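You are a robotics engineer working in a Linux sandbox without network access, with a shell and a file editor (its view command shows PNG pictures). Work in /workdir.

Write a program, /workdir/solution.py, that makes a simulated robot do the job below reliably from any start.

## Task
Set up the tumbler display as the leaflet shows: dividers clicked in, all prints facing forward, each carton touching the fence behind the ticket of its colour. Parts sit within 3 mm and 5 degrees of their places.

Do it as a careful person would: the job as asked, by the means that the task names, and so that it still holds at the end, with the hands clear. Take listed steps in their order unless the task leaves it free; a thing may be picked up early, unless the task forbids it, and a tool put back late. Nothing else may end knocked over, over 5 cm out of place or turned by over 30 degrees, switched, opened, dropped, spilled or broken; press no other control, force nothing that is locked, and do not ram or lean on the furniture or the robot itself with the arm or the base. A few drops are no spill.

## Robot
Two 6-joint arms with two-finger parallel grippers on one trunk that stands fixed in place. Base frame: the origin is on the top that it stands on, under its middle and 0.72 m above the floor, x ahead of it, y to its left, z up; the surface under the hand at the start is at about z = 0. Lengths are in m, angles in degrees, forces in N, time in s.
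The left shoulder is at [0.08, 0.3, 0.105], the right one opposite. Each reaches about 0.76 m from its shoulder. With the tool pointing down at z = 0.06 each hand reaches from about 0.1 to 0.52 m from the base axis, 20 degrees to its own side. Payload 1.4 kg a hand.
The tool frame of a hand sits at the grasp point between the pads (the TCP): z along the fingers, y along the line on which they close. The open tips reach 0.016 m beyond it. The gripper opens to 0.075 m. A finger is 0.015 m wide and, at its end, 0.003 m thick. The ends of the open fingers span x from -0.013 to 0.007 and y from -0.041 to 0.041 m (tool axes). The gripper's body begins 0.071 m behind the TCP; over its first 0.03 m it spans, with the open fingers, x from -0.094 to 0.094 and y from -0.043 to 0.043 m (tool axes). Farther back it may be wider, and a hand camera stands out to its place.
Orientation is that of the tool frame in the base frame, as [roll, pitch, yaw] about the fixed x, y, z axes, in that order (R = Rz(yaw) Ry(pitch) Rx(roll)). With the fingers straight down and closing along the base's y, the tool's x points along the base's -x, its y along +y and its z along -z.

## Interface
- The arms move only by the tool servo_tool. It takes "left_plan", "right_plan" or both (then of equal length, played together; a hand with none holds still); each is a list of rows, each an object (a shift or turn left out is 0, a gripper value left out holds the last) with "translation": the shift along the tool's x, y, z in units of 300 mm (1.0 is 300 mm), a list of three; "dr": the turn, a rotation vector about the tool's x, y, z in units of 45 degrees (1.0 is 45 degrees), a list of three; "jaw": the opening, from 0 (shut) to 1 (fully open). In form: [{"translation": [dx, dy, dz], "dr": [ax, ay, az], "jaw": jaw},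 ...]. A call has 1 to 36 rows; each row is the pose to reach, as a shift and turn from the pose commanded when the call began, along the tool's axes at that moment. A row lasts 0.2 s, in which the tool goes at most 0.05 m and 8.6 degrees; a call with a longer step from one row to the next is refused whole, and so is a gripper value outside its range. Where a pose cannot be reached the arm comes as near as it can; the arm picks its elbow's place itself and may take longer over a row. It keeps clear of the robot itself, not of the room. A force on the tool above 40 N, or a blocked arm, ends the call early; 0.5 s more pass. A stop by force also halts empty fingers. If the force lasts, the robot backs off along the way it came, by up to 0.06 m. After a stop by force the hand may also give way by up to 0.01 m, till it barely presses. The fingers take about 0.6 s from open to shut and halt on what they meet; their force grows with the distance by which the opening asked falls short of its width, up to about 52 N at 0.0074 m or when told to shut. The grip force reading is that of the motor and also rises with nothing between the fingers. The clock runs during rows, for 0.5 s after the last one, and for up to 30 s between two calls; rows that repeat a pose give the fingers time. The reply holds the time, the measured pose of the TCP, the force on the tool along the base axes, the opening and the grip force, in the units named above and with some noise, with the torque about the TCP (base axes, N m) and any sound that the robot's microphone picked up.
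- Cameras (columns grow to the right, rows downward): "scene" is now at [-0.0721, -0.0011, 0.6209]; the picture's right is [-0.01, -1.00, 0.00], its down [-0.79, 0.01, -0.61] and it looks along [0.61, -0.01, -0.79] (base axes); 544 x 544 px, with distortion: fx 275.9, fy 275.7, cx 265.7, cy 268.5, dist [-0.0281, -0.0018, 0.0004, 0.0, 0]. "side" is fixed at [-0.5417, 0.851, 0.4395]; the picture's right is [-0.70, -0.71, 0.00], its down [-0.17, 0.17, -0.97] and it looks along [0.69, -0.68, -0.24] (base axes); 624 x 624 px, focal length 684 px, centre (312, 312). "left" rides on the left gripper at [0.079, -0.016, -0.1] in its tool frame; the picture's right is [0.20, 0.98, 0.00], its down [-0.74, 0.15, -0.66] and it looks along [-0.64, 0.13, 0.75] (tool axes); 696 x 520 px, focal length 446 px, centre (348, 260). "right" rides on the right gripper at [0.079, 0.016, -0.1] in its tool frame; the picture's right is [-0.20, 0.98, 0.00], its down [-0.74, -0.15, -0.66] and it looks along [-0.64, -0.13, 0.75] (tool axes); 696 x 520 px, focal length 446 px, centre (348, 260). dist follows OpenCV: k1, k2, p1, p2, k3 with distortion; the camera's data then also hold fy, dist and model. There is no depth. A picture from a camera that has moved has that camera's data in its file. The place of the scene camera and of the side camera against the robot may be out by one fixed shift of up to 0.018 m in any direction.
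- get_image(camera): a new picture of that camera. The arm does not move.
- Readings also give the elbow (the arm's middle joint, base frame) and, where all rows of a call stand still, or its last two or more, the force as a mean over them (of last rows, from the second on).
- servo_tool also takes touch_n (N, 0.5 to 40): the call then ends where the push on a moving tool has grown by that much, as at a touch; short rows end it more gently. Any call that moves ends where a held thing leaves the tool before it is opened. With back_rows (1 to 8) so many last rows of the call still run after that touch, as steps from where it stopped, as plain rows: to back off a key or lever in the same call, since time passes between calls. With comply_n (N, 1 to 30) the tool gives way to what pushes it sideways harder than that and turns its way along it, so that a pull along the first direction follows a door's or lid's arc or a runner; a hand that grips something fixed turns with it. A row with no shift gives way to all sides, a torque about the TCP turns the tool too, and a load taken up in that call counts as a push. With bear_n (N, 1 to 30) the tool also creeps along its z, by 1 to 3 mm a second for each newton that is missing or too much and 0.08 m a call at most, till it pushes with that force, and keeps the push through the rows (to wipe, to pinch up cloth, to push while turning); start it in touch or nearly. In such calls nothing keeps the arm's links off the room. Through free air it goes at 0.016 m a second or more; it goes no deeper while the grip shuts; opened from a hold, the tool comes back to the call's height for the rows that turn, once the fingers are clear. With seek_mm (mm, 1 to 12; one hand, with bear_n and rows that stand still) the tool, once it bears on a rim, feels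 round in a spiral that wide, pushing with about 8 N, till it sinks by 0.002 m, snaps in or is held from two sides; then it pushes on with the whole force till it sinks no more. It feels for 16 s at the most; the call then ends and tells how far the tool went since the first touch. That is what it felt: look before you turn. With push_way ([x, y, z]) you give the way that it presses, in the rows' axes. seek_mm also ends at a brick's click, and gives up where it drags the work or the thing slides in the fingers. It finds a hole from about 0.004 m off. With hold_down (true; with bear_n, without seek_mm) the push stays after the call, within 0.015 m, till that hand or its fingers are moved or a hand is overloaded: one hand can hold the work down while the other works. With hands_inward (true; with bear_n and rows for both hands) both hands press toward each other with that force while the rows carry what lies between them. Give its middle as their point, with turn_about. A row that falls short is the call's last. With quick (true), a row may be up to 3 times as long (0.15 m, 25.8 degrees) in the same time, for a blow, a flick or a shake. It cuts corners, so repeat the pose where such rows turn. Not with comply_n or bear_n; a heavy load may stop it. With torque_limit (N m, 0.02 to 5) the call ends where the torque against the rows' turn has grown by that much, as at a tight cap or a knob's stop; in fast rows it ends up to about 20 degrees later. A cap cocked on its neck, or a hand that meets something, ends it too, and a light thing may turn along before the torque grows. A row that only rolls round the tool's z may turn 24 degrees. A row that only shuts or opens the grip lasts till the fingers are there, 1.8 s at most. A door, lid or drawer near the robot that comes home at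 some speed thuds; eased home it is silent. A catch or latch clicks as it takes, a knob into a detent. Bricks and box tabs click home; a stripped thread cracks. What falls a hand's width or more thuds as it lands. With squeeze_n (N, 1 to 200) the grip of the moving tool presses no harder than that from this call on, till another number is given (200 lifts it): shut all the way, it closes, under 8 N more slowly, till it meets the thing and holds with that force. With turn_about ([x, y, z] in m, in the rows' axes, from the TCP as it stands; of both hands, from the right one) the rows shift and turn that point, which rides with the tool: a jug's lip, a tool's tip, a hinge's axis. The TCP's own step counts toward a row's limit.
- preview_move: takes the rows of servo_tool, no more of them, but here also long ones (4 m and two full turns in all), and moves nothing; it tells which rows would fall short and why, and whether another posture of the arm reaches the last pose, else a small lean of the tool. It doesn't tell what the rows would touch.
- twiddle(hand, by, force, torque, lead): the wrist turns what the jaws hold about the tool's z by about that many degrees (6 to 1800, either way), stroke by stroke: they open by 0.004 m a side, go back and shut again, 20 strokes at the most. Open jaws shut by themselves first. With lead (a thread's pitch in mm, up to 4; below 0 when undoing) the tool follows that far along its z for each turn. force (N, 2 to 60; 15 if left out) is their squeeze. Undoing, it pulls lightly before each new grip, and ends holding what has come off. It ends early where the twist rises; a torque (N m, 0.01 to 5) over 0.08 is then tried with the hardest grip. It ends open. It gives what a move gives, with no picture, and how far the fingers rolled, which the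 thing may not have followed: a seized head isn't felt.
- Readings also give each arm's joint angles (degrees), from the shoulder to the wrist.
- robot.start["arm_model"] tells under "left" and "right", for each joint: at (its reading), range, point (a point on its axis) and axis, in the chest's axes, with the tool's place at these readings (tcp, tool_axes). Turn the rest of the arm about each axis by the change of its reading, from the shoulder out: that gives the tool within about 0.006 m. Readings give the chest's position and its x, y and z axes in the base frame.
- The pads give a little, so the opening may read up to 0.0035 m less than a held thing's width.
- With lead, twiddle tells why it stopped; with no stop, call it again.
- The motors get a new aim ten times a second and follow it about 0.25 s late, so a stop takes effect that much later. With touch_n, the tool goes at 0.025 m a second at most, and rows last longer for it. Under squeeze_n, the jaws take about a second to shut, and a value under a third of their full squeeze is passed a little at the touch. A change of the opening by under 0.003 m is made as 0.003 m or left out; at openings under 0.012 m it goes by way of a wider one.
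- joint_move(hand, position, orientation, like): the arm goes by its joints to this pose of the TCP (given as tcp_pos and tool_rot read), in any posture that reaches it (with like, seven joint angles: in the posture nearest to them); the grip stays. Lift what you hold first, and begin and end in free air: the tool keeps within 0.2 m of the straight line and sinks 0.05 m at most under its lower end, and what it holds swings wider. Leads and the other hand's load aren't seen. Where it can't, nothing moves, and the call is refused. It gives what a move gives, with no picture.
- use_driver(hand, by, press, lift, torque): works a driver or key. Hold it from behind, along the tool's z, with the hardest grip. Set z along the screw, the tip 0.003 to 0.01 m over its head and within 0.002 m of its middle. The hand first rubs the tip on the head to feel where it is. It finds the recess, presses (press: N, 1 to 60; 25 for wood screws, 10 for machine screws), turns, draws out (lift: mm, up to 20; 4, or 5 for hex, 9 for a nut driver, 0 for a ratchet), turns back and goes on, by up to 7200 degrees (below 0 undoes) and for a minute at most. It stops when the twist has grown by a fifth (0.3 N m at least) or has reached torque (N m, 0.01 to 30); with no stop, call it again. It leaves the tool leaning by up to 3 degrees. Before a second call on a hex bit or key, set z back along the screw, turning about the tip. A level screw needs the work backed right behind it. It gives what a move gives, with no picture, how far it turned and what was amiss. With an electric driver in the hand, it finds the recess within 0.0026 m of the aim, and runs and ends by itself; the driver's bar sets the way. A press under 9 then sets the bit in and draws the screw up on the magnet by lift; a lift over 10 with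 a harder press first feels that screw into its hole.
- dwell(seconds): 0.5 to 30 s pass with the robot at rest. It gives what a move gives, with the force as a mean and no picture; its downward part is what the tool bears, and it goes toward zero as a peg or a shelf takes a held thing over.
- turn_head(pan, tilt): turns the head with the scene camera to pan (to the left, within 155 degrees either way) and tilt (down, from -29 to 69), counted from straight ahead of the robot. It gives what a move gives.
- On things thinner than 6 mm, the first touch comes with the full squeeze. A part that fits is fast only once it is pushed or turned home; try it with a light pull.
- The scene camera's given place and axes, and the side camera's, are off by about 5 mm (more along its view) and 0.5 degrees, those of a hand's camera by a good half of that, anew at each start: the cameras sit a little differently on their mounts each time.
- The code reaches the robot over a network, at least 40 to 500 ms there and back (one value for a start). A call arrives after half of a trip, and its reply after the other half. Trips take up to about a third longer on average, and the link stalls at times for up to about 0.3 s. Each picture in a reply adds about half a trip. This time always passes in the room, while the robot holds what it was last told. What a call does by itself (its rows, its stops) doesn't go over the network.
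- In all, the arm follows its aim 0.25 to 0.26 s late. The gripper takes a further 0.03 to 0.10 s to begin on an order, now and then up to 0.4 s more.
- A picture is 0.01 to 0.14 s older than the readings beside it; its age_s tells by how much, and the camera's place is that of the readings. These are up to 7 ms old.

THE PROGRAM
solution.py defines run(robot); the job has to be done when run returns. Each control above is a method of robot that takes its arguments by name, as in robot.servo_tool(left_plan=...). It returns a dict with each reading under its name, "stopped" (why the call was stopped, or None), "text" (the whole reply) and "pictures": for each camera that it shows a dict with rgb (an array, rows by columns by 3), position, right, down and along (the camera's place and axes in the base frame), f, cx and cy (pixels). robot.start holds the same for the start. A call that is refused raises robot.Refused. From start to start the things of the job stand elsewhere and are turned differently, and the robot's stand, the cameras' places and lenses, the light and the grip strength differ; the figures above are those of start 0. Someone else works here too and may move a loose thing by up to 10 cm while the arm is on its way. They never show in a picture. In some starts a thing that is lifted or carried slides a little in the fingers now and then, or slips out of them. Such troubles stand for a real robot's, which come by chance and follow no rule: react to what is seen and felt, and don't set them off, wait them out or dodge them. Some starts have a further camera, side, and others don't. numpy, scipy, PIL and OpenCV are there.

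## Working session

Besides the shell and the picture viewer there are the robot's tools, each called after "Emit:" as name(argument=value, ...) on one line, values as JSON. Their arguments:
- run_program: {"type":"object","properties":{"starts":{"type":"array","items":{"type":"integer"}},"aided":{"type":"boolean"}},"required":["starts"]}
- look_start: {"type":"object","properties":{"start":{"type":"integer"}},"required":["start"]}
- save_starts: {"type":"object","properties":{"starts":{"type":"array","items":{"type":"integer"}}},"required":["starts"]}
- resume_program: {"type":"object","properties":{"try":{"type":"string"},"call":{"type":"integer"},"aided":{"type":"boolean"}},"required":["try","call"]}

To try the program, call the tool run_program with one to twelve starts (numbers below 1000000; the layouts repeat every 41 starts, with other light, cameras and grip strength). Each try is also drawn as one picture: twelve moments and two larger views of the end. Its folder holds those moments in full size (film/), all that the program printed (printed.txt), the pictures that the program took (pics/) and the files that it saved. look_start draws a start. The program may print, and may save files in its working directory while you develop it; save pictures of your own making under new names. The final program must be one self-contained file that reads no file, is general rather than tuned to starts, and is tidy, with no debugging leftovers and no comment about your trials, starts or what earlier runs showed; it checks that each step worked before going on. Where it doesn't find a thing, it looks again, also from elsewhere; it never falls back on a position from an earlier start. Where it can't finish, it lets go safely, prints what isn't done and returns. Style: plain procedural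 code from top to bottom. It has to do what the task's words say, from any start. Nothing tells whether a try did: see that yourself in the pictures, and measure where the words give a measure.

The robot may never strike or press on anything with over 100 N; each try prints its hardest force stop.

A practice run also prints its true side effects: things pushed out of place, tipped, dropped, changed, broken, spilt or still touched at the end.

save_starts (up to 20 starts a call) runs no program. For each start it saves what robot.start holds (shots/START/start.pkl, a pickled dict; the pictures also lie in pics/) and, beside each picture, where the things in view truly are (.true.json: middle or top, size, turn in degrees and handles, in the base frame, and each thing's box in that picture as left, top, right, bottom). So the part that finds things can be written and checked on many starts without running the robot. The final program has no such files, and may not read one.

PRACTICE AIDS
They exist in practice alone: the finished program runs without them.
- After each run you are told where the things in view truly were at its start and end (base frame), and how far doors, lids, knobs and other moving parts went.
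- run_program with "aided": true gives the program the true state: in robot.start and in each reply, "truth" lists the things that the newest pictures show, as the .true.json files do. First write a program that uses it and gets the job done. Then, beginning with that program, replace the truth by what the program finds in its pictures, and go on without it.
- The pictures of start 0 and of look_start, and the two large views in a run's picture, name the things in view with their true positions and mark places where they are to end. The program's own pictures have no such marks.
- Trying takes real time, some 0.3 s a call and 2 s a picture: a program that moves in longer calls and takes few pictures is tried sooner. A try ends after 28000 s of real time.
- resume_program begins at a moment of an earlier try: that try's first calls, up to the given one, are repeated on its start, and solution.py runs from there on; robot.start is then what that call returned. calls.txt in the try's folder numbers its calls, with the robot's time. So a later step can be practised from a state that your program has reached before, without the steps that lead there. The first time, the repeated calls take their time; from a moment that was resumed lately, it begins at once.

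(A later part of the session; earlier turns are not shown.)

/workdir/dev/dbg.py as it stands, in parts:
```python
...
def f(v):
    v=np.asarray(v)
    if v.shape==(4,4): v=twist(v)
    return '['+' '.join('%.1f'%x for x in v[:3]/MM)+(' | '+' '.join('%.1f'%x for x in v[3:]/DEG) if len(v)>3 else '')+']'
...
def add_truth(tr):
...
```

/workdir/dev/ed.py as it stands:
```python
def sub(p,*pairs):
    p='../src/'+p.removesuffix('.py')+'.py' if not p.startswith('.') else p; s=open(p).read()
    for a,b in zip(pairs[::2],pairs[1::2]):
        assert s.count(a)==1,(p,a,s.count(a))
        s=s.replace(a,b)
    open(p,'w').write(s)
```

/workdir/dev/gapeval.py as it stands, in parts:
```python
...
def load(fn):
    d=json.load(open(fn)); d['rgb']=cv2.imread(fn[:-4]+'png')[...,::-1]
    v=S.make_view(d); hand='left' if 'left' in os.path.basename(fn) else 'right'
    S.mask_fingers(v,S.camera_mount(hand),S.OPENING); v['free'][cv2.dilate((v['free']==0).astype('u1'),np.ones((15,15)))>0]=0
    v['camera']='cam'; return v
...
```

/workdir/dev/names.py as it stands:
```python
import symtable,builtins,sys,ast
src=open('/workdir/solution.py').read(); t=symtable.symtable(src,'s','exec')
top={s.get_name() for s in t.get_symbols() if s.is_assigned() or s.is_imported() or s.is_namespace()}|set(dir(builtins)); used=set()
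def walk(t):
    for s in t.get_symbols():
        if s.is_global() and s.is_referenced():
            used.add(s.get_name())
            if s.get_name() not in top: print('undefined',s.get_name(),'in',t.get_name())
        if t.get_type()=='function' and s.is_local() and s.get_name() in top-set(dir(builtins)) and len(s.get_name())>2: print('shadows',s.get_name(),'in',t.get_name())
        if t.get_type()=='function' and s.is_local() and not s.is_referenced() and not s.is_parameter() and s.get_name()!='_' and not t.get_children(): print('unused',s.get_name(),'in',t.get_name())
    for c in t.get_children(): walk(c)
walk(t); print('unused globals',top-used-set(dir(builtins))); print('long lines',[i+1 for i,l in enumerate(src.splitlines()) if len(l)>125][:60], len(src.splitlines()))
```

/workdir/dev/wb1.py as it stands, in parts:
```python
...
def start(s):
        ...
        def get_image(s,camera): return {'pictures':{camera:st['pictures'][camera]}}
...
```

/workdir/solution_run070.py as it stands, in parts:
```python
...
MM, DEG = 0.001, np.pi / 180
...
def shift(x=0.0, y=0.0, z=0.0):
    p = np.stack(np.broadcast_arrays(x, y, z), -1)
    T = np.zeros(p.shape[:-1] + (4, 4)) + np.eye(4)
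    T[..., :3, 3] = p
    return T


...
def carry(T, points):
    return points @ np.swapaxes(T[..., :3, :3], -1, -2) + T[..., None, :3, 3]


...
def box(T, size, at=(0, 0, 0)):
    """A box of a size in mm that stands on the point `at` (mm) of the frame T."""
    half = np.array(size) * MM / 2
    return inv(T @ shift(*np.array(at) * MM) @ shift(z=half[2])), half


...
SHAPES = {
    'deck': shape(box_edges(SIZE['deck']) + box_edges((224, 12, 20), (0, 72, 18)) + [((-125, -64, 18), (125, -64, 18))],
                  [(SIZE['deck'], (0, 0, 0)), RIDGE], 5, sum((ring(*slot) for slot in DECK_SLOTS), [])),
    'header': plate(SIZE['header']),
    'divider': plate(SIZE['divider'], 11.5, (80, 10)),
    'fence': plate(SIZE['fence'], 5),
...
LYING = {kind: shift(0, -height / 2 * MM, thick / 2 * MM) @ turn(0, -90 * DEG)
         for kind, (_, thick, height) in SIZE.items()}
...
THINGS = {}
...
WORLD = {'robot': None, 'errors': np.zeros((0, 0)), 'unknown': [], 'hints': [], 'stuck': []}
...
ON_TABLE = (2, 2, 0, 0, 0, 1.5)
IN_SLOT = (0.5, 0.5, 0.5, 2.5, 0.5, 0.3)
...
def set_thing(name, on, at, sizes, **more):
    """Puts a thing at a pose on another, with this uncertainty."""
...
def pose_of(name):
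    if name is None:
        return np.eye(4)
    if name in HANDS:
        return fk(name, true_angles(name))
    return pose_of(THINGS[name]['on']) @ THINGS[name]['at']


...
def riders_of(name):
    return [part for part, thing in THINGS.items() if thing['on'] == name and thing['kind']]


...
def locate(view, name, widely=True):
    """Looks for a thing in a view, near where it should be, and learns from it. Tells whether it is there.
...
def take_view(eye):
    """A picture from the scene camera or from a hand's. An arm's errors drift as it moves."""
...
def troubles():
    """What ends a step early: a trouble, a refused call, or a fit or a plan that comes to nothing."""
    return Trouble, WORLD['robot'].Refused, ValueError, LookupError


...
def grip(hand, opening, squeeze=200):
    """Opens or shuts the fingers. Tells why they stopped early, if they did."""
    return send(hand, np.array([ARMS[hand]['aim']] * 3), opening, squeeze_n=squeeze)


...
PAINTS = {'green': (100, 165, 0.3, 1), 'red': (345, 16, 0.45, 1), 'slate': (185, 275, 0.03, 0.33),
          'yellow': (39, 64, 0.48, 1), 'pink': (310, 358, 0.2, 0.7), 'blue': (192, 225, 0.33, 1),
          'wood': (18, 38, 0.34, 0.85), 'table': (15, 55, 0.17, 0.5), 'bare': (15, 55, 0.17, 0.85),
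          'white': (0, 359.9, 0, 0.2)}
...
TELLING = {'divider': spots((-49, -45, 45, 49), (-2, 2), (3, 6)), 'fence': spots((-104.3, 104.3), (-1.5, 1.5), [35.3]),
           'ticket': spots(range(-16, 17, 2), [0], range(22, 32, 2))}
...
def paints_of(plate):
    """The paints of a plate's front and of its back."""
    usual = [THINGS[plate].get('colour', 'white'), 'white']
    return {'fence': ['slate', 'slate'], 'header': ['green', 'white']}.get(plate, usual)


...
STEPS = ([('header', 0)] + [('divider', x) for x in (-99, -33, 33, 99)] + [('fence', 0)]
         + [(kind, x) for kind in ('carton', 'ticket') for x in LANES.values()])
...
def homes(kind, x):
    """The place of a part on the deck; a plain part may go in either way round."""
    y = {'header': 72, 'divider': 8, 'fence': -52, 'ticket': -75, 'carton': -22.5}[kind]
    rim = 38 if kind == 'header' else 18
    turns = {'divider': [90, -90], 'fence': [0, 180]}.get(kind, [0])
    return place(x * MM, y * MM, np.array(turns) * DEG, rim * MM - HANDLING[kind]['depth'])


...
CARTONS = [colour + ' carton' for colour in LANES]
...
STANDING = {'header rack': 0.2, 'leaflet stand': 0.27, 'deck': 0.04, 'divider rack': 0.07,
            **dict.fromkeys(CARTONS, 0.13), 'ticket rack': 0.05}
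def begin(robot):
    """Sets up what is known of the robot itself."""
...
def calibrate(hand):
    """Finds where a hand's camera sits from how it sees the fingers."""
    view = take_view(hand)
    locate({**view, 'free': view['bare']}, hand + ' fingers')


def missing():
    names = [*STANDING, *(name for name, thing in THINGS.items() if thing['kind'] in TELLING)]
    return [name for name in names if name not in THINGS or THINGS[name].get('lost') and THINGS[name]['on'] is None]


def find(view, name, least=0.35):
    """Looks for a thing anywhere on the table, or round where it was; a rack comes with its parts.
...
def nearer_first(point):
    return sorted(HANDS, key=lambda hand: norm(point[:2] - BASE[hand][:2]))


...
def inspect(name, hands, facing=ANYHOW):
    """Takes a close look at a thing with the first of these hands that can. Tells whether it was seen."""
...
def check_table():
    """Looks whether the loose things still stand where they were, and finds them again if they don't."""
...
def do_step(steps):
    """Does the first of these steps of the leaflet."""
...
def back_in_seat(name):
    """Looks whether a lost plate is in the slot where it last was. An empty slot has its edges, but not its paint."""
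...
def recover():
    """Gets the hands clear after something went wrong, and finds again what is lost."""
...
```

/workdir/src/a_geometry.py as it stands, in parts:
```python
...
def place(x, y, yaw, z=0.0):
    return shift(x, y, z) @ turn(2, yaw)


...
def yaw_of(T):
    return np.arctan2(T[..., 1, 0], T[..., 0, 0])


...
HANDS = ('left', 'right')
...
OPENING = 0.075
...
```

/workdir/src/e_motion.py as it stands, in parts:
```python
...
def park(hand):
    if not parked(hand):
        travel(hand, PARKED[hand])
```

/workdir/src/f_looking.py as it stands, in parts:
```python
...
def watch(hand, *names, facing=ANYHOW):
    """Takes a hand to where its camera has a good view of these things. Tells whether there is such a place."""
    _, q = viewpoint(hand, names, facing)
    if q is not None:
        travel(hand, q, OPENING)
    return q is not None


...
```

View /workdir/pics/a.png

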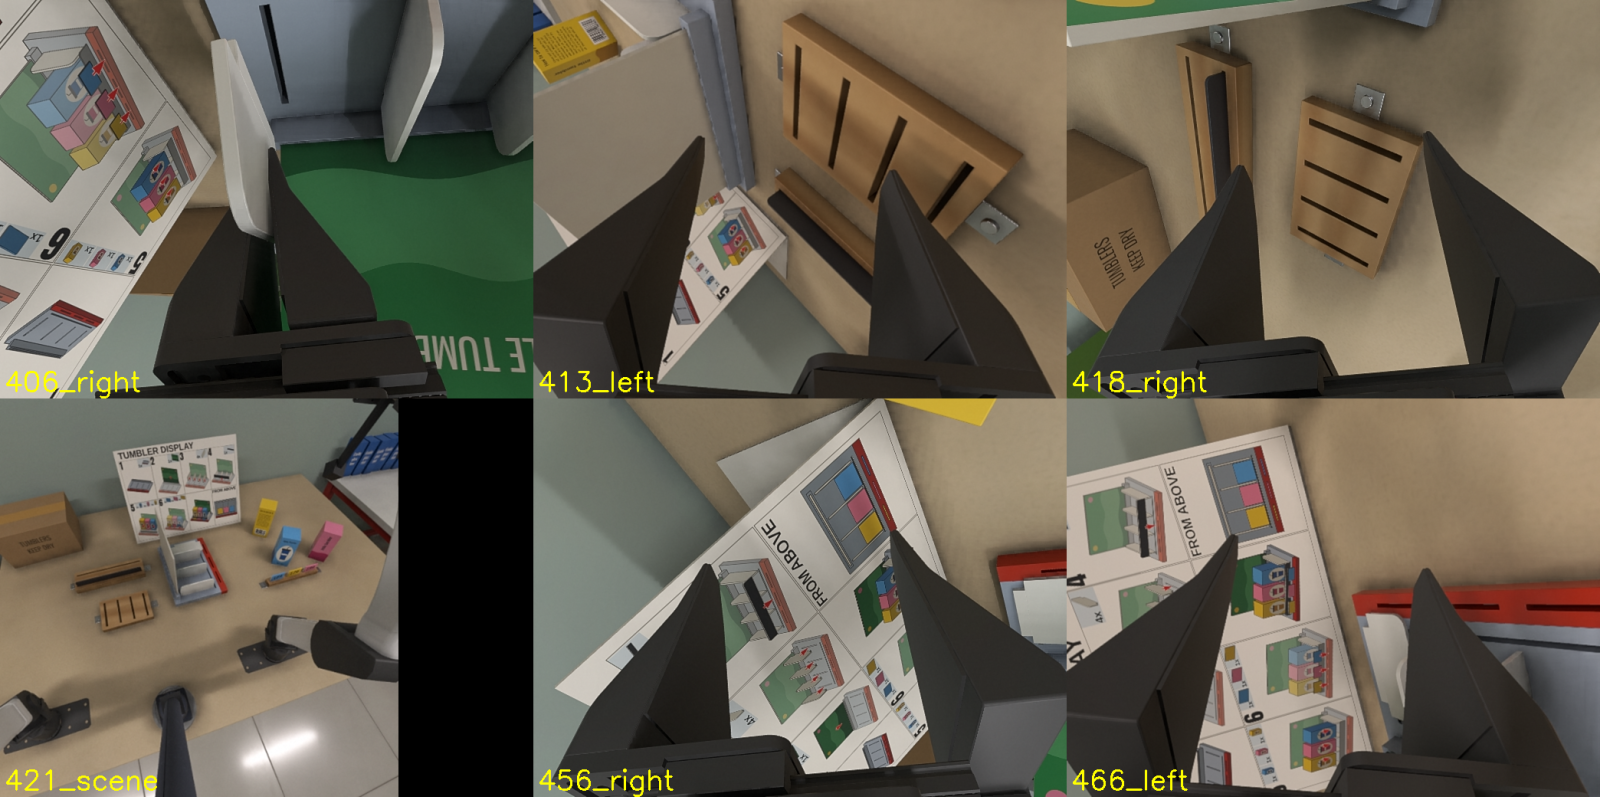

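```bash
cd /workdir/dev; ls ../shots | grep -x '3032\|39'; python3 - <<'E'
from ed import sub
sub('f_search', """          'wood': (18, 38, 0.34, 0.85), 'table': (15, 55, 0.17, 0.5), 'bare': (15, 55, 0.17, 0.85),
          'white': (0, 359.9, 0, 0.2)}
""", """          'wood': (18, 38, 0.34, 0.85), 'table': (15, 55, 0.17, 0.5), 'bare': (15, 55, 0.17, 0.85),
          'white': (0, 359.9, 0, 0.2), 'ivory': [(0, 359.9, 0, 0.08), (275, 185, 0, 0.2)],
          'ground': [(15, 55, 0.17, 0.85), (345, 16, 0.45, 1), (185, 275, 0.08, 0.33)]}
""")
sub('f_search', """        return [([paints_of(name)[back]], carry(rest, face)), (['bare'], carry(rest, around))]
""", """        paint, ground = paints_of(name)[back], 'bare'
        if name != 'fence' and 0.01 < rest[2, 3] < 0.1:
            paint, ground = paint.replace('white', 'ivory'), 'ground'
        return [([paint], carry(rest, face)), ([ground], carry(rest, around))]
""")
sub('f_search', """        first, last, least, most = PAINTS[paint]
        out |= (((hue - first) % 360 <= (last - first) % 360) & (saturation >= least) & (saturation <= most)
                & (value > np.median(value) * (0.6 if paint == 'white' else 0.2)))
""", """        for first, last, least, most in np.reshape(PAINTS[paint], (-1, 4)).tolist():
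            out |= (((hue - first) % 360 <= (last - first) % 360) & (saturation >= least) & (saturation <= most)
                    & (value > np.median(value) * (0.6 if paint in ('white', 'ivory') else 0.2)))
""")
sub('l_survey', '''def survey():
    """Finds what is missing: with the head, which turns if need be, and where that can't see, with a free hand."""
    robot, (pan, tilt) = WORLD['robot'], WORLD['robot'].start['head pan, tilt']
    WORLD['hints'] = []
''', '''def scan(point, least=0.35):
    """Looks with a free hand for what is missing, round the spot of the table under a point. Gives that view."""
    set_thing('spot', None, shift(*point[:2]), [0] * 6, shape=SHAPES['spot'])
    WORLD['unknown'] = [box(shift(0.65), (1000, 2000, max(STANDING.get(name, 0.04) for name in missing()) / MM))]
    view = None
    for hand in nearer_first(point):
        if view is None and not riders_of(hand) and watch(hand, 'spot'):
            view = take_view(hand)
            for name in sorted(set(STANDING) & set(THINGS), key=lambda name: name in missing()):
                if THINGS[name]['on'] is None and locate(view, name):
                    THINGS[name]['lost'] = False
            for name in missing():
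                find(view, name, least)
            park(hand)
    WORLD['unknown'] = []
    return view


def survey():
    """Finds what is missing: with the head, which turns if need be, and where that can't see, with a free hand."""
    robot, (pan, tilt) = WORLD['robot'], WORLD['robot'].start['head pan, tilt']
    WORLD['hints'] = []
''')
sub('l_survey', """        set_thing('spot', None, shift(*table[k, :2]), [0] * 6, shape=SHAPES['spot'])
        WORLD['unknown'] = [box(shift(0.65), (1000, 2000, max(STANDING.get(name, 0.04) for name in missing()) / MM))]
        for hand in nearer_first(table[k]):
            if not riders_of(hand) and watch(hand, 'spot'):
                view = take_view(hand)
                for name in sorted(set(STANDING) & set(THINGS), key=lambda name: name in missing()):
                    if THINGS[name]['on'] is None and locate(view, name):
                        THINGS[name]['lost'] = False
                for name in missing():
                    find(view, name)
                park(hand)
                break
        WORLD['unknown'] = []
""", """        view = scan(table[k]) or view
""")
E
grep -n "'spot'" ../src/*; grep -n "def lose" -A14 ../src/*; grep -n "def check_grips" -A22 ../src/e_motion.py; cat ../src/f_looking.py; cat build.py; grep -n "^LYING" -A3 ../src/*; grep -n "def homes" -A10 ../src/*; grep -n "^STEPS" -A3 ../src/*
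```

```text
39
../src/b_shapes.py:76:    'spot': shape(ring(0, 0, 200, 200, 20) + ring(0, 0, 70, 70, 20), []),
../src/l_survey.py:88:    set_thing('spot', None, shift(*point[:2]), [0] * 6, shape=SHAPES['spot'])
../src/l_survey.py:92:        if view is None and not riders_of(hand) and watch(hand, 'spot'):
../src/h_parts.py:8:def lose(name):
../src/h_parts.py-9-    THINGS[name]['lost'] = True
../src/h_parts.py-10-    raise Trouble(f'the {name} is not where it was')
../src/h_parts.py-11-
../src/h_parts.py-12-
../src/h_parts.py-13-def lies(name):
../src/h_parts.py-14-    return THINGS[name]['on'] is None and pose_of(name)[2, 2] < 0.5
../src/h_parts.py-15-
../src/h_parts.py-16-
../src/h_parts.py-17-def upright(name):
../src/h_parts.py-18-    """A thing's pose, but for the lean of a small plate in its slot: closing fingers take that out."""
../src/h_parts.py-19-    T = pose_of(name)
../src/h_parts.py-20-    return T if name == 'header' or lies(name) else place(*T[:2, 3], yaw_of(T), T[2, 3])
../src/h_parts.py-21-
../src/h_parts.py-22-
38:def check_grips():
39-    """Notes a part that has left the fingers as lost somewhere under them."""
40-    for hand in HANDS:
41-        for name in riders_of(hand):
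42-            across = SIZE[THINGS[name]['kind']][np.abs(THINGS[name]['at'][1, :3]).argmax()] * MM
43-            if ARMS[hand]['width'] < max(EMPTY, across - 0.008):
44-                here = pose_of(name)
45-                set_thing(name, None, place(*here[:2, 3], yaw_of(here)), ON_TABLE, lost=True)
46-                raise Trouble(f'the {name} slipped out of the fingers')
47-
48-
49-def send(hand, aims, opening=None, **options):
50-    """Gives the motors these angles, a row each. Tells why the arm stopped early, if it did."""
51-    arm = ARMS[hand]
52-    for first in range(0, len(aims), 36):
53-        part = aims[first:first + 36]
54-        steps = [twist(inv(fk(hand, arm['aim'])) @ T) for T in fk(hand, part)]
55-        rows = [{'translation': list(v[:3] / 0.3), 'dr': list(v[3:] / (45 * DEG))} for v in steps]
56-        if opening is not None:
57-            rows[0]['jaw'] = float(np.clip(opening / OPENING, 0, 1))
58-        reply = WORLD['robot'].servo_tool(**{hand + '_plan': rows}, **options)
59-        DEV.sent(hand, part, opening, options, reply)  #D
60-        read(reply)
# ---------------------------------------------------------------- looking at things

# How squarely a camera is to look at a thing's front or back, from and to.
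ANYHOW, FACE_ON, EDGE_ON = (0, 1), (0.47, 1), (0, 0.4)


def look(eyes, *names):
    """Looks for these things with these cameras, the best view of each first; gives those that were found."""
    views, found = [take_view(eye) for eye in eyes], set()
    for name in names:
        for view in sorted(views, key=lambda view: blur(view, pose_of(view['camera']), name, boxes_of(THINGS))):
            if locate(view, name):
                found.add(name)
                if 'votes' in THINGS[name]:
                    read_print(view, name)
    return found


def blur(view, camera, name, boxes, balls=None):
    """About how many mm a thing's pose stays in doubt after a picture from a camera at this pose.
    For a carton the doubt across its lane counts more and, once it stands there, that along it too."""
    here, model = pose_of(name), THINGS[name]['shape']
    T = inv(camera) @ here
    some = {key: model[key][::1 + len(model['points']) // 300] for key in ('points', 'ways')}
    k, uv, normals = in_sight(view, some, T, [(to_box @ here, half) for to_box, half in boxes])
    points = carry(T, some['points'][k])
    if balls is not None:
        centres, rays = carry(inv(camera), balls[0]), points / norm(points, axis=1)[:, None]
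        along = np.clip(rays @ centres.T, 0, norm(points, axis=1)[:, None])
        free = (norm(along[..., None] * rays[:, None] - centres, axis=-1) > balls[1] + 0.005).all(1)
        points, normals = points[free], normals[free]
    a = np.c_[normals, -(normals * points[:, :2]).sum(1) / points[:, 2]] * view['K'][0, 0] / points[:, 2:] * MM
    J = np.c_[a, np.cross(points - T[:3, 3], a) / 0.06]
    doubts = inv(J.T @ J / (1 + len(J) / 150) + np.eye(6) / 100)
    across, along, _ = np.diag(T[:3, :3].T @ doubts[:3, :3] @ T[:3, :3]) * (name in CARTONS)
    weighed = np.trace(doubts) + 12 * (across + along * (THINGS[name]['on'] == 'deck'))
    return weighed ** 0.5 + 0.2 * len(some['points']) / (len(J) + 5)


def viewpoint(hand, names, facing, others=True):
    """How good the best safe view of these things is for a hand's camera (less is better), and the joint angles
    for it. The other arm counts as it stands, or as parked."""
    target = carry(pose_of(names[0]), THINGS[names[0]]['shape']['points']).mean(0)[None]
    q = RANDOM.uniform(LOW + 10 * DEG, HIGH - 10 * DEG, (100000, 6))
    q[:, 0] = np.arctan2(*(target[0] - BASE[hand])[1::-1]) + RANDOM.uniform(-1, 1, len(q))
    q[:, 3] = np.clip(RANDOM.uniform(90, 210, len(q)) * DEG - q[:, 1] - q[:, 2], LOW[3] + 0.15, HIGH[3] - 0.15)
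    cameras = fk(hand, q) @ camera_mount(hand)
    x, y, z = carry(inv(cameras), target)[:, 0].T
    square = np.abs((cameras[:, :3, 3] - target) @ pose_of(names[0])[:3, 1]) / norm([x, y, z], axis=0)
    q = q[(square >= facing[0]) & (square <= facing[1]) & (np.abs(x) < 0.45 * z) & (np.abs(y + 0.2 * z) < 0.3 * z)
          & (z > 0.16) & (z < 0.55)][:4000]
    rest = true_angles(other(hand)) if others else PARKED[other(hand)]
    room = clearance(hand, q, hand_balls(hand, OPENING), obstacles() + boxes_of(riders_of(other(hand))), others)
    room *= gap(*arm_balls(hand, q, hand_balls(hand, OPENING)), arm_boxes(other(hand), rest)) > 0.06
    q = q[room > max(0.012, min(0.04, 0.7 * room.max(initial=0)))][:200 if others else 80]
    view = {'K': ARMS[hand]['K'], 'free': np.pad(np.full((480, 656), 9.0), 20)}
    mask_fingers(view, camera_mount(hand), OPENING)
    balls = arm_balls(other(hand), rest, hand_balls(other(hand), ARMS[other(hand)]['width']))
    boxes = [b for b in boxes_of(THINGS) if gap(target[None], 0, [b]) < 0.2]
    costs = [sum(blur(view, camera, name, boxes, balls) for name in names)
             for camera in fk(hand, q) @ camera_mount(hand)]
    costs += 0.15 * norm(q - true_angles(hand), axis=1)
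    DEV.say('    watch', hand, names, len(q), g(np.sort(costs)[:3], 2))  #D
    return (costs.min(), q[costs.argmin()]) if len(q) else (np.inf, None)


def best_eyes(name, facing):
    """The hands, the one first whose camera sees a part and its base better; one that is at work is preferred."""
    names = name, THINGS[name]['on']
    return sorted(HANDS, key=lambda hand: viewpoint(hand, names, facing, False)[0] * (1 + 0.3 * parked(hand)))


def watch(hand, *names, facing=ANYHOW):
    """Takes a hand to where its camera has a good view of these things. Tells whether there is such a place."""
    _, q = viewpoint(hand, names, facing)
    if q is not None:
        travel(hand, q, OPENING)
    return q is not None


def approach(hand, goal, name, opening=None):
    """Takes the tool to a pose near a thing. Where the room is tight, it looks from a little way off first."""
    at, base = inv(pose_of(name)) @ goal, THINGS[name]['on'] or name
    if margins(hand, reach(hand, goal))[1] < 0.03:
        travel(hand, stand_off(hand, goal), opening)
        was = inv(pose_of(name)) @ pose_of(hand)  #D
        if not look([hand], base) and base == 'deck':
            DEV.say('    offlook misses the deck')  #D
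            look([hand], *riders_of(base))
        DEV.say('    offlook', base, g((inv(pose_of(name)) @ pose_of(hand) - was)[:3, 3] / MM), 'base', f(BASE[hand] - MOUNT[hand]), 'bias', g(ARMS[hand]['bias'] / DEG))  #D
    travel(hand, reach(hand, spare_base(hand, pose_of(name) @ at, opening or ARMS[hand]['width'])), opening)

import glob,sys,re
src=''.join(open(n).read()+'\n' for n in sorted(glob.glob('/workdir/src/[a-z]_*.py')))
args=sys.argv[1:]
if args==['final']:
    src=''.join(l for l in src.splitlines(True) if not l.rstrip().endswith('#D'))
    src=re.sub(r'\n+(# -----)',r'\n\n\n\1',src); src=re.sub(r'\n{2,}(def |class )',r'\n\n\n\1',src).rstrip()+'\n'
else:
    src+='\nrun2=run\n'+open('/workdir/dev/dbg.py').read()+''.join(open(a).read() for a in args)
open('/workdir/solution.py','w').write(src)
compile(src,'solution.py','exec')
../src/b_shapes.py:86:LYING = {kind: shift(0, -height / 2 * MM, thick / 2 * MM) @ turn(0, -90 * DEG)
../src/b_shapes.py-87-         for kind, (_, thick, height) in SIZE.items()}
../src/b_shapes.py-88-# The parts that stand in each rack, with the places of their slots.
../src/b_shapes.py-89-RACKS = {'header rack': {'header': shift(z=0.005), 'fence': shift(0, -0.046, 0.005)},
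../src/g_grasps.py:26:def homes(kind, x):
../src/g_grasps.py-27-    """The place of a part on the deck; a plain part may go in either way round."""
../src/g_grasps.py-28-    y = {'header': 72, 'divider': 8, 'fence': -52, 'ticket': -75, 'carton': -22.5}[kind]
../src/g_grasps.py-29-    rim = 38 if kind == 'header' else 18
../src/g_grasps.py-30-    turns = {'divider': [90, -90], 'fence': [0, 180]}.get(kind, [0])
../src/g_grasps.py-31-    return place(x * MM, y * MM, np.array(turns) * DEG, rim * MM - HANDLING[kind]['depth'])
../src/g_grasps.py-32-
../src/g_grasps.py-33-
../src/g_grasps.py-34-def parts_for(kind, x):
../src/g_grasps.py-35-    """The parts that are still to be set and would do for a step."""
../src/g_grasps.py-36-    return [name for name, thing in THINGS.items() if thing['kind'] == kind and not thing.get('done')
../src/g_grasps.py:5:STEPS = ([('header', 0)] + [('divider', x) for x in (-99, -33, 33, 99)] + [('fence', 0)]
../src/g_grasps.py-6-         + [(kind, x) for kind in ('carton', 'ticket') for x in LANES.values()])
../src/g_grasps.py-7-# For each kind of thing, in m and degrees: the opening to come with and to let go with, how far the hand stands
../src/g_grasps.py-8-# back, how far it lifts, the length of the foot, its depth in the deck, the tilt and lean to go in with and how
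```

```bash
cd /workdir/dev; python3 - <<'E'
from ed import sub
sub('m_steps', """            back_in_seat(name)
    check_table()
""", """            back_in_seat(name)
        if name in missing() and thing['kind'] in TELLING and not thing.get('decoys'):
            scan(pose_of(name)[:3, 3], 0.5)
    check_table()
""")
sub('l_survey', """        rests = shift(z=[0, 0.021] + [pose_of(name)[2, 3]] * int(pose_of(name)[2, 3] > 0.1)) @ LYING[kind]
""", """        x, y, z = np.array([(pose_of(name) - pose_of(carton))[:3, 3] for carton in CARTONS]).T
        rests = shift(z=[0, 0.02] + [0.127] * any((np.hypot(x, y) < 0.1) & (z > 0.1))) @ LYING[kind]
""", """a plate lies on the table, on a rack or where it was laid.""", """a plate lies on the table, a rack, the deck or a carton.""")
E
cat > exp90.py <<'E'
def run2(robot):
    import json
    now=robot.start; first=pickle.load(open('/workdir/shots/39/start.pkl','rb'))
    class P: pass
    pics={c:robot.get_image(camera=c) for c in ('left','right','scene')}
    st=dict(first); st.update(now); st.update(pics['scene']); st['pictures']={c:pics[c]['pictures'][c] for c in pics}
    robot.start=st
    begin(robot)
    tr=pics['scene']['truth']
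    old=json.load(open('/workdir/shots/39/pics/000_scene.true.json'))
    old=old['things'] if isinstance(old,dict) and 'things' in old else old
    add_truth([x for x in old if x['name']=='header board'])
    add_truth([x for x in tr if x['name'] in ('display deck',)])
    for n in ('ticket rack','ticket 1','ticket 2','ticket 3'): del THINGS[n]
    for n,s in zip(('header','divider 1','divider 2','divider 3'),STEPS):
        set_thing(n,'deck',homes(*s)[0],IN_SLOT,done=s,home=homes(*s)[0],nudges=0)
    here=pose_of('right')@shift(z=.04)
    set_thing('divider 4',None,place(*here[:2,3],yaw_of(pose_of('deck'))+np.pi/2,0),ON_TABLE,lost=True)
    print('lost at',f(here),'deck',f(pose_of('deck')))
    for x in tr: print(x['name'],x['centre'],x['yaw'],x.get('tilt'))
    calibrate('left')
    WORLD['hints']=[]
    view=take_view('scene')
    for n in ['leaflet stand']+CARTONS+['ticket rack']: find(view,n)
    park('right'); grip('right',OPENING); calibrate('right')
    view=take_view('scene')
    for n in missing():
        if n!='divider 4': find(view,n)
    THINGS['divider 4']['lost']=False
    for h in HANDS: inspect('deck',[h])
    THINGS['divider 4']['lost']=True
    steps=STEPS[4:]
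    for k in range(3):
        try:
            recover(); do_step(steps); return
        except troubles() as t: print('Trouble:',t)
E
python3 build.py exp90.py; python3 -c "
import json;j=json.load(open('/workdir/shots/39/pics/000_scene.true.json'));print(type(j), str(j)[:400])"; grep -n "^def place" -A4 ../src/a_geometry.py
```

```text
<class 'dict'> {'time_s': 0.0, 'things': [{'name': 'display deck', 'centre': [0.392, -0.219, 0.019], 'size': [0.25, 0.172, 0.038], 'yaw': -73.0, 'tilt': 0, 'foot_top_z': [0.0, 0.038], 'box': [238, 212, 333, 285]}, {'name': 'front fence', 'centre': [0.438, 0.1, 0.023], 'size': [0.21, 0.003, 0.036], 'yaw': -90.0, 'tilt': 0, 'foot_top_z': [0.005, 0.041], 'box': [145, 244, 216, 264]}, {'name': 'header board', 'centr
42:def place(x, y, yaw, z=0.0):
43-    return shift(x, y, z) @ turn(2, yaw)
44-
45-
46-def pose(R, p):
```

Emit:
resume_program(try="072_start3032", call=378, aided=true)

```text
start 3032: the program ran to its end; ended at 774 s after 122 calls; force stops 0; side effects: none; picture: runs/073_start3032/film.png
truly, at the start (base frame, m): display deck middle [0.392, -0.219, 0.019], turned -73.0 degrees; front fence middle [0.438, 0.1, 0.023], turned -90.0 degrees; header board middle [0.484, 0.1, 0.1], turned -90.0 degrees; little tumbler carton middle [0.506, -0.483, 0.063], turned 53.0 degrees; yellow price ticket middle [0.27, -0.48, 0.024], turned -90.0 degrees; little tumbler carton middle [0.333, -0.626, 0.063], turned -43.0 degrees; pink price ticket middle [0.27, -0.542, 0.024], turned -90.0 degrees; little tumbler carton middle [0.354, -0.483, 0.063], turned -122.0 degrees; blue price ticket middle [0.27, -0.418, 0.024], turned -90.0 degrees; lane divider middle [0.31, 0.13, 0.034], turned -90.0 degrees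; lane divider middle [0.31, 0.09, 0.034], turned -90.0 degrees; lane divider middle [0.31, 0.05, 0.034], turned -90.0 degrees; lane divider middle [0.31, 0.01, 0.034], turned -90.0 degrees; tumbler shipping case middle [0.7, 0.31, 0.068], turned -87.0 degrees
truly, at the end (base frame, m): display deck middle [0.403, -0.163, 0.019], turned 0.0 degrees; front fence middle [0.438, 0.1, 0.023], turned -90.0 degrees; header board middle [0.403, -0.091, 0.102], turned 0.0 degrees; little tumbler carton middle [0.507, -0.485, 0.063], turned 52.0 degrees; yellow price ticket middle [0.27, -0.48, 0.024], turned -90.0 degrees; little tumbler carton middle [0.333, -0.626, 0.063], turned -43.0 degrees; pink price ticket middle [0.27, -0.542, 0.024], turned -90.0 degrees; little tumbler carton middle [0.354, -0.483, 0.063], turned -122.0 degrees; blue price ticket middle [0.27, -0.418, 0.024], turned -90.0 degrees; lane divider middle [0.37, -0.155, 0.036], turned 0.0 degrees; lane divider middle [0.304, -0.155, 0.036], turned 0.0 degrees; lane divider middle [0.436, -0.155, 0.036], turned 0.0 degrees; lane divider middle [0.502, -0.155, 0.036], turned 0.0 degrees; leaflet middle [0.677, -0.223, 0.133], turned -91.0 degrees
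```

```bash
cd /workdir; grep -v '^    v\|^    watch\|trail' runs/073_start3032/out.txt | cut -c1-200 | head -120
```

```text
lost at [491.9 -160.4 79.2 | -105.8 109.1 24.7] deck [403.0 -163.0 0.0 | 0.0 0.0 0.0]
display deck [0.403, -0.163, 0.019] 0.0 0
front fence [0.438, 0.1, 0.023] -90.0 0
header board [0.403, -0.091, 0.102] 0.0 0
little tumbler carton [0.506, -0.483, 0.063] 53.0 0
yellow price ticket [0.27, -0.48, 0.024] -90.0 0
little tumbler carton [0.333, -0.626, 0.063] -43.0 0
pink price ticket [0.27, -0.542, 0.024] -90.0 0
little tumbler carton [0.354, -0.483, 0.063] -122.0 0
blue price ticket [0.27, -0.418, 0.024] -90.0 0
lane divider [0.37, -0.155, 0.036] 0.0 0
lane divider [0.304, -0.155, 0.036] 0.0 0
lane divider [0.436, -0.155, 0.036] 0.0 0
lane divider [0.49, -0.177, 0.02] 91.0 90
leaflet [0.677, -0.223, 0.133] -91.0 0
  find leaflet stand False [0.85 0.85 0.84] [577.3 -215.9 0.0 | -0.0 -0.0 -90.7]
  find yellow carton False [0.08 0.06 0.05] [229.8 -408.1 0.0 | -0.0 -0.0 -178.3]
  find pink carton False [0.70 0.70 0.70] [327.4 -627.8 0.0 | -0.0 -0.0 -133.1]
  find blue carton False [0.03 0.03 0.02] [525.6 -59.2 0.0 | 0.0 0.0 84.9]
  find ticket rack False [0.17 0.17 0.14] [264.6 -472.5 0.0 | -0.0 -0.0 -92.1]
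    travel right 0 gap [42 125 127 125 52] [42.5] [-25 -30 72 48 0 0] [0] room [42]
    arrive [0.3 -2.8 -0.6 | -0.3 -0.0 0.5]
  find yellow carton False [0.79 0.79 0.79] [498.3 -481.7 0.0 | -0.0 -0.0 -127.2]
  find blue carton False [0.62 0.62 0.62] [346.8 -482.8 0.0 | 0.0 0.0 147.7]
  find ticket rack False [0.54 0.52 0.51] [261.4 -480.4 0.0 | 0.0 0.0 -89.1]
    travel left 0 gap [57 125 127 124 76] [57.0] [-49 31 33 79 21 -68] [0] room [76]
    arrive [0.5 -0.5 1.4 | 0.1 -0.2 0.4]
    travel left 0 gap [75 126 128 126 52] [51.9] [25 -30 72 48 0 0] [0] room [75]
    arrive [0.9 1.7 -0.6 | -0.3 0.4 0.2]
    travel right 0 gap [49 123 115 81 49] [48.9] [-3 10 98 79 -17 -17] [0] room [63]
    arrive [0.3 0.0 -3.6 | 0.1 -0.5 0.2]
    travel right 0 gap [51 81 115 127 52] [50.8] [-25 -30 72 48 0 0] [0] room [73]
    arrive [-0.8 -3.1 0.1 | -0.1 0.0 -0.1]
    travel right 0 gap [52 114 109 102 48] [48.3] [-2 22 91 39 -38 100] [0] room [48]
    arrive [-0.3 4.6 0.3 | -0.2 -0.0 -0.3]
  find divider 4 True [0.33 0.33 0.32] [640.7 -173.3 2.0 | -69.6 -68.7 68.7]
  find divider 4 True [0.74 0.58 0.55] [514.6 -177.7 22.0 | -69.2 -69.4 69.4]
    travel right 0 gap [47 102 109 115 52] [47.1] [-25 -30 72 48 0 0] [0] room [47]
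    arrive [1.4 1.0 -0.9 | -0.0 0.1 0.5]
    travel right 0 gap [51 128 130 119 70] [50.6] [2 36 56 79 -18 -26] [0] room [70]
    arrive [1.9 -1.6 0.1 | 0.2 0.2 0.2]
  find divider 4 True [0.29 0.29 0.28] [630.8 -229.3 2.0 | -69.7 -68.6 68.6]
  find divider 4 True [0.59 0.45 0.40] [515.2 -176.4 22.0 | -69.1 -69.5 69.5]
  top divider 4 0.1699232 [490.4 -173.8 12.0 | 2.7 -0.9 91.6]
    travel right 0 gap [71 118 133 131 52] [51.9] [-25 -30 72 48 0 0] [0] room [71]
    arrive [1.6 -2.3 2.7 | -0.0 0.4 0.2]
    travel left 0 gap [50 126 128 124 60] [50.4] [-40 35 32 79 19 -93] [0] room [60]
    arrive [0.2 -0.2 2.2 | -0.1 -0.1 -0.0]
  top divider 4 0.39994717 [490.3 -176.5 14.6 | 2.7 1.0 91.2]
  perch right 162 26 [0.60 0.53] yellow carton [10.5 -21.0 125.0 | -0.0 -0.0 126.0]
PINCH divider 4 right [490.5 -182.0 31.4 | -117.7 115.3 20.8]
    travel left 0 gap [64 130 134 132 52] [51.9] [25 -30 72 48 0 0] [0] room [64]
    arrive [-2.0 0.9 -2.1 | 0.1 -0.0 -0.1]
    standoff [12 40] [19 -32 23] [175 167] [18 8]
    travel right 0 gap [52 132 134 128 41] [40.8] [9 41 55 80 -20 -82] [0] room [41]
    arrive [-2.2 0.6 -1.3 | -0.1 0.2 -0.2]
    offlook divider 4 [2.6 1.9 -1.2] base [6.9 1.4 5.2] bias [-0.2 0.1 -0.3 0.4 -0.5 -3.6]
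    travel right 3 gap [40 66 79 69 13] [13.3] [13 37 68 71 -19 -76] [0] room [13]
    arrive [1.7 1.4 0.3 | -0.2 0.1 0.0]
    settle [1.0 1.0 1.8] [0.00 0.00 0.00 0.00 0.00 0.00]
    settle [-1.8 1.5 -1.5] [-0.10 0.15 0.04 0.12 -0.09 -0.03]
    settle [1.1 0.5 0.9] [-0.22 0.24 -0.36 0.33 0.02 -0.08]
    settle [-0.0 -2.0 -1.6] [-0.26 -0.06 0.29 -0.12 -0.02 -0.05]
    settle [-0.4 -1.1 -0.2] [-0.09 0.11 -0.26 0.34 -0.04 0.06]
    settle [0.8 0.8 0.0] [0.00 -0.01 -0.09 0.07 -0.04 0.05]
    settle [0.2 -0.2 -1.3] [-0.09 -0.08 0.03 0.13 -0.16 -0.05]
    settle [-0.4 0.4 0.6] [-0.04 -0.16 -0.05 0.27 -0.09 -0.04]
  pinched 0.0552 [-0.4 1.1 -1.1 | -0.1 0.2 0.1] [ 1.  -0.2  3.4]
  perch right 162 26 [0.72 0.55] yellow carton [-5.6 -21.0 125.0 | 0.0 -0.0 130.1]
  perch right 162 34 [0.72 0.55] yellow carton [-14.4 -21.0 125.0 | 0.0 0.0 130.1]
    travel right 3 gap [18 87 104 100 41] [18.0] [-22 42 33 86 -8 -24] [0] room [18]
    arrive [-1.0 1.0 -0.3 | -0.1 -0.4 -0.2]
    travel left 0 gap [50 132 134 132 64] [49.8] [-65 30 49 57 -9 93] [0] room [62]
    arrive [1.1 -1.2 1.2 | -0.0 0.1 -0.2]
  offset [-3.5 -43.7 -2.4 | -0.2 -0.5 -1.1] sd [0.4 0.4 0.3 | 0.3 0.2 0.3] [array([ 2.8, -1.1,  1.7])]
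  TRUE divider 4 in deck [92.0 -299.0 169.0] believed [91.2 -300.4 170.7] tilt 90 yaw -86 [0.166, 0.172]
    settle [-0.2 -0.4 1.3] [0.00 0.00 0.00 0.00 0.00 0.00]
    settle [-0.6 0.9 -1.5] [0.05 -0.15 0.48 -0.36 0.03 0.04]
    settle [0.8 -0.2 -1.0] [-0.01 -0.24 0.44 -0.48 0.02 0.02]
    settle [0.3 -0.7 -0.7] [-0.02 -0.31 0.38 -0.29 -0.01 -0.19]
    settle [0.6 0.3 -0.8] [0.06 -0.32 0.28 -0.16 0.08 -0.06]
  offset [0.8 -10.8 -1.3 | -0.1 -0.1 -0.1] sd [0.4 0.3 0.3 | 0.3 0.2 0.2] [array([ 1.8, -1.3,  0.5])]
  TRUE divider 4 in deck [96.0 -298.0 137.0] believed [95.7 -299.1 137.9] tilt 90 yaw 1 [0.135, 0.139]
    settle [-1.1 0.7 0.2] [0.04 -0.30 0.11 0.03 0.13 -0.02]
    settle [-0.4 0.4 -1.2] [0.02 -0.11 -0.16 0.03 0.15 0.03]
    settle [-0.8 -1.6 3.0] [-0.00 0.08 -0.66 0.36 0.12 -0.13]
    settle [0.9 1.5 0.6] [0.08 0.03 -0.12 -0.07 -0.03 -0.06]
    settle [0.2 0.3 -0.9] [-0.06 -0.06 0.13 -0.22 -0.03 -0.14]
PLAN divider 4 perched 0.5470607286366225 right [-24.0 0.0 35.0 | 0.0 150.0 0.0]
    travel left 0 gap [67 134 136 134 52] [51.9] [25 -30 72 48 0 0] [0] room [65]
    arrive [-2.3 -1.5 0.3 | 0.3 -0.3 0.2]
    travel right 3 gap [39 93 104 44 7] [7.0] [7 27 138 -76 65 -91] [0] room [7]
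    arrive [-1.4 -0.4 -0.5 | 0.3 0.1 0.0]
  gripped 0.003 [-0.5 -0.1 -0.6 | -0.1 0.1 0.1]
  ways [3.3 18.5 -2.6 22.5] 1 1 [2.4 3.5]
    standoff [6 39] [-5 -36 12] [180 177] [25 21]
    travel right 3 gap [25 57 58 40 39] [25.5] [7 29 73 67 -24 -82] [0] room [25]
    arrive [-0.0 0.6 0.2 | -0.3 -0.0 0.2]
    offlook deck [-3.4 2.0 6.3] base [-0.3 1.0 5.2] bias [-0.5 -0.1 -1.0 0.6 0.1 -3.6]
    travel right 3 gap [44 35 26 16 6] [5.9] [12 32 73 63 -23 -77] [0] room [6]
    arrive [1.1 -0.2 -1.1 | 0.2 0.1 0.1]
    travel left 0 gap [53 110 131 133 57] [53.4] [-69 -15 102 33 -24 -101] [0] room [57]
    arrive [-0.8 -2.5 -0.4 | -0.1 -0.1 0.2]
  offset [-5.0 -2.9 39.0 | -7.0 5.7 -0.3] sd [0.5 0.2 0.5 | 0.3 0.6 0.3] [array([ 0.1, -0.5, -0.3])]
  TRUE divider 4 in deck [98.0 6.0 77.0] believed [98.0 6.0 78.6] tilt 9 yaw 90 [0.044, 0.111]
  offset [-4.7 -3.3 21.6 | -7.2 6.0 -0.4] sd [0.4 0.2 0.5 | 0.3 0.5 0.3] [array([-0.3, -0.6,  1.5])]
  TRUE divider 4 in deck [99.0 6.0 60.0] believed [98.2 6.5 61.4] tilt 9 yaw 90 [0.027, 0.094]
    settle [-0.7 -0.3 -0.9] [0.00 0.00 0.00 0.00 0.00 0.00]
    settle [1.0 -0.5 -0.4] [0.05 -0.15 0.11 -0.19 0.09 0.09]
    settle [-0.1 1.5 -0.1] [0.13 -0.27 0.21 -0.15 0.13 0.17]
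    settle [-0.7 -0.1 -0.5] [-0.07 -0.20 0.11 0.01 -0.03 0.04]
  feel [0 0 -1] from [-5.1 -2.8 16.5] to [-5.4 -2.6 10.5] held 6
  feel [0 1 0] from [-6.4 -2.9 9.6] to [-10.6 -1.4 2.6] held 2
  feel [1 0 0] from [-10.6 -1.4 2.6] to [1.3 -0.6 3.5] held 12
  felt [-1.2 -0.7 -7.9] top [-5.4 -2.6 0.5] True
  level [-0.4 0.3 0.4 | 0.0 0.1 0.1]
  press 12 [-1.4 1.1 -3.1 | 0.2 0.7 0.2] [-2.6  0.3 11. ] ['heard: snap']
    travel left 0 gap [63 128 127 109 52] [51.9] [25 -30 72 48 0 0] [0] room [63]
    arrive [2.4 1.3 1.3 | -0.0 0.1 -0.1]
    travel right 3 gap [9 128 131 112 66] [9.0] [5 -17 127 37 -22 61] [0] room [9]
```

View /workdir/runs/073_start3032/film.png

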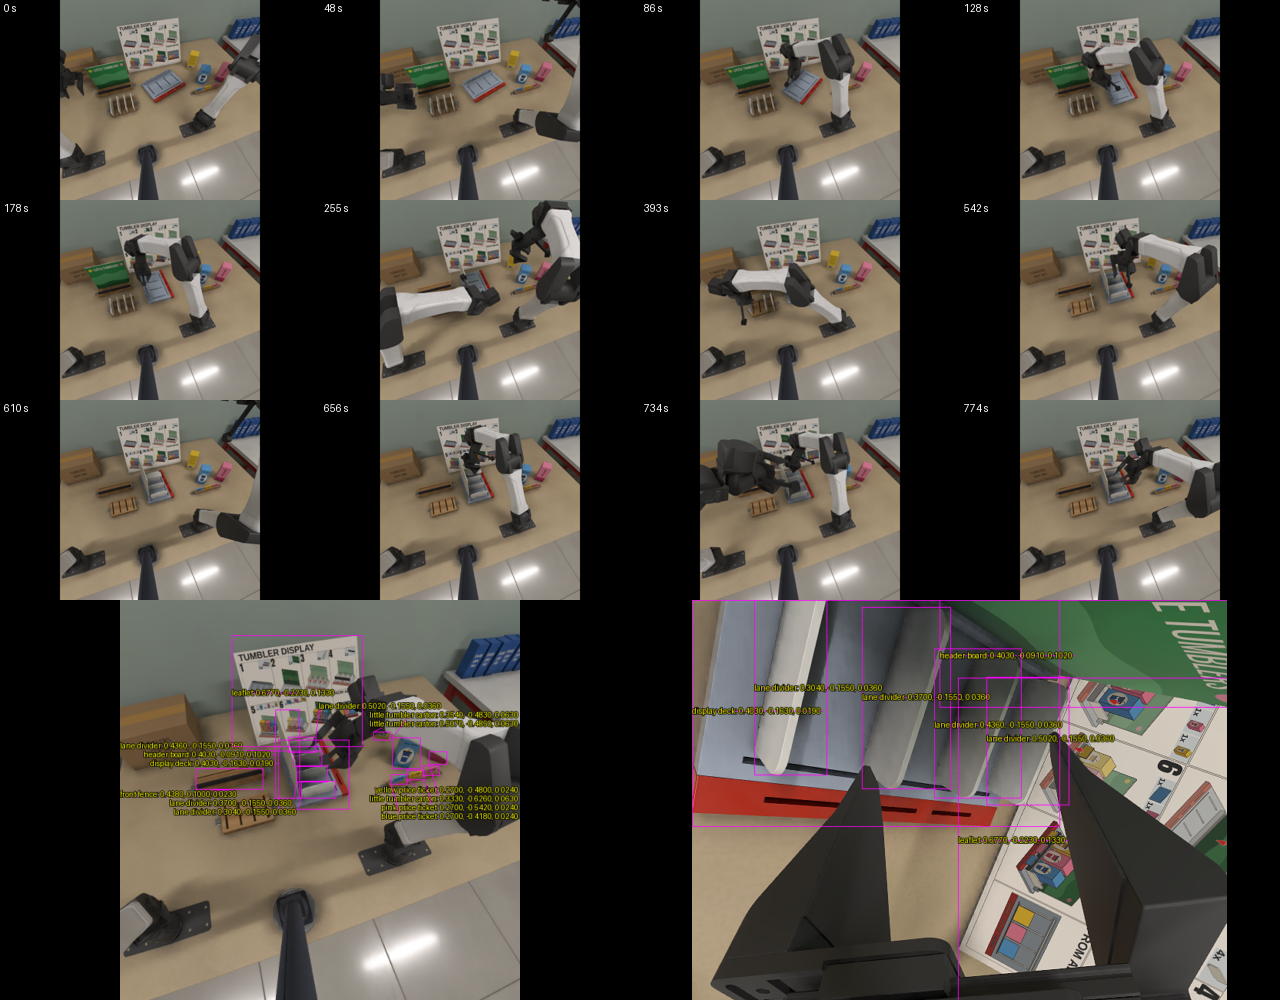

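```bash
cd /workdir/dev; python3 - <<'E'
from ed import sub
sub('f_search', """    A carton may rest on any of its faces.\"\"\"
""", """    A carton may rest on any of its faces. A plate that lies as high as the deck has to be told from its pale slate.\"\"\"
""")
E
python3 build.py final; python3 names.py | grep -v 'shadows\|unused . \|unused .* in '; python3 wrap.py; cd ..; diff solution.py solution_run070.py; awk 'length>120' solution.py | head
```

```text
unused globals {'grasp_set', 'pinch_set', 'run', '_'}
long lines [] 2824
LEFT
1041,1042c1041
<           'white': (0, 359.9, 0, 0.2), 'ivory': [(0, 359.9, 0, 0.08), (275, 185, 0, 0.2)],
<           'ground': [(15, 55, 0.17, 0.85), (345, 16, 0.45, 1), (185, 275, 0.08, 0.33)]}
---
>           'white': (0, 359.9, 0, 0.2)}
1069c1068
<     A carton may rest on any of its faces. A plate that lies as high as the deck has to be told from its pale slate."""
---
>     A carton may rest on any of its faces."""
1083,1086c1082
<         paint, ground = paints_of(name)[back], 'bare'
<         if name != 'fence' and 0.01 < rest[2, 3] < 0.1:
<             paint, ground = paint.replace('white', 'ivory'), 'ground'
<         return [([paint], carry(rest, face)), ([ground], carry(rest, around))]
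---
>         return [([paints_of(name)[back]], carry(rest, face)), (['bare'], carry(rest, around))]
1114,1116c1110,1112
<         for first, last, least, most in np.reshape(PAINTS[paint], (-1, 4)).tolist():
<             out |= (((hue - first) % 360 <= (last - first) % 360) & (saturation >= least) & (saturation <= most)
<                     & (value > np.median(value) * (0.6 if paint in ('white', 'ivory') else 0.2)))
---
>         first, last, least, most = PAINTS[paint]
>         out |= (((hue - first) % 360 <= (last - first) % 360) & (saturation >= least) & (saturation <= most)
>                 & (value > np.median(value) * (0.6 if paint == 'white' else 0.2)))
2433c2429
<     A carton that was lost may have fallen over; a plate lies on the table, a rack, the deck or a carton.
---
>     A carton that was lost may have fallen over; a plate lies on the table, on a rack or where it was laid.
2440,2441c2436
<         x, y, z = np.array([(pose_of(name) - pose_of(carton))[:3, 3] for carton in CARTONS]).T
<         rests = shift(z=[0, 0.02] + [0.127] * any((np.hypot(x, y) < 0.1) & (z > 0.1))) @ LYING[kind]
---
>         rests = shift(z=[0, 0.021] + [pose_of(name)[2, 3]] * int(pose_of(name)[2, 3] > 0.1)) @ LYING[kind]
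2469,2486d2463
< def scan(point, least=0.35):
<     """Looks with a free hand for what is missing, round the spot of the table under a point. Gives that view."""
<     set_thing('spot', None, shift(*point[:2]), [0] * 6, shape=SHAPES['spot'])
<     WORLD['unknown'] = [box(shift(0.65), (1000, 2000, max(STANDING.get(name, 0.04) for name in missing()) / MM))]
<     view = None
<     for hand in nearer_first(point):
<         if view is None and not riders_of(hand) and watch(hand, 'spot'):
<             view = take_view(hand)
<             for name in sorted(set(STANDING) & set(THINGS), key=lambda name: name in missing()):
<                 if THINGS[name]['on'] is None and locate(view, name):
<                     THINGS[name]['lost'] = False
<             for name in missing():
<                 find(view, name, least)
<             park(hand)
<     WORLD['unknown'] = []
<     return view
< 
< 
2512c2489,2501
<         view = scan(table[k]) or view
---
>         set_thing('spot', None, shift(*table[k, :2]), [0] * 6, shape=SHAPES['spot'])
>         WORLD['unknown'] = [box(shift(0.65), (1000, 2000, max(STANDING.get(name, 0.04) for name in missing()) / MM))]
>         for hand in nearer_first(table[k]):
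>             if not riders_of(hand) and watch(hand, 'spot'):
>                 view = take_view(hand)
>                 for name in sorted(set(STANDING) & set(THINGS), key=lambda name: name in missing()):
>                     if THINGS[name]['on'] is None and locate(view, name):
>                         THINGS[name]['lost'] = False
>                 for name in missing():
>                     find(view, name)
>                 park(hand)
>                 break
>         WORLD['unknown'] = []
2766,2767d2754
<         if name in missing() and thing['kind'] in TELLING and not thing.get('decoys'):
<             scan(pose_of(name)[:3, 3], 0.5)
```

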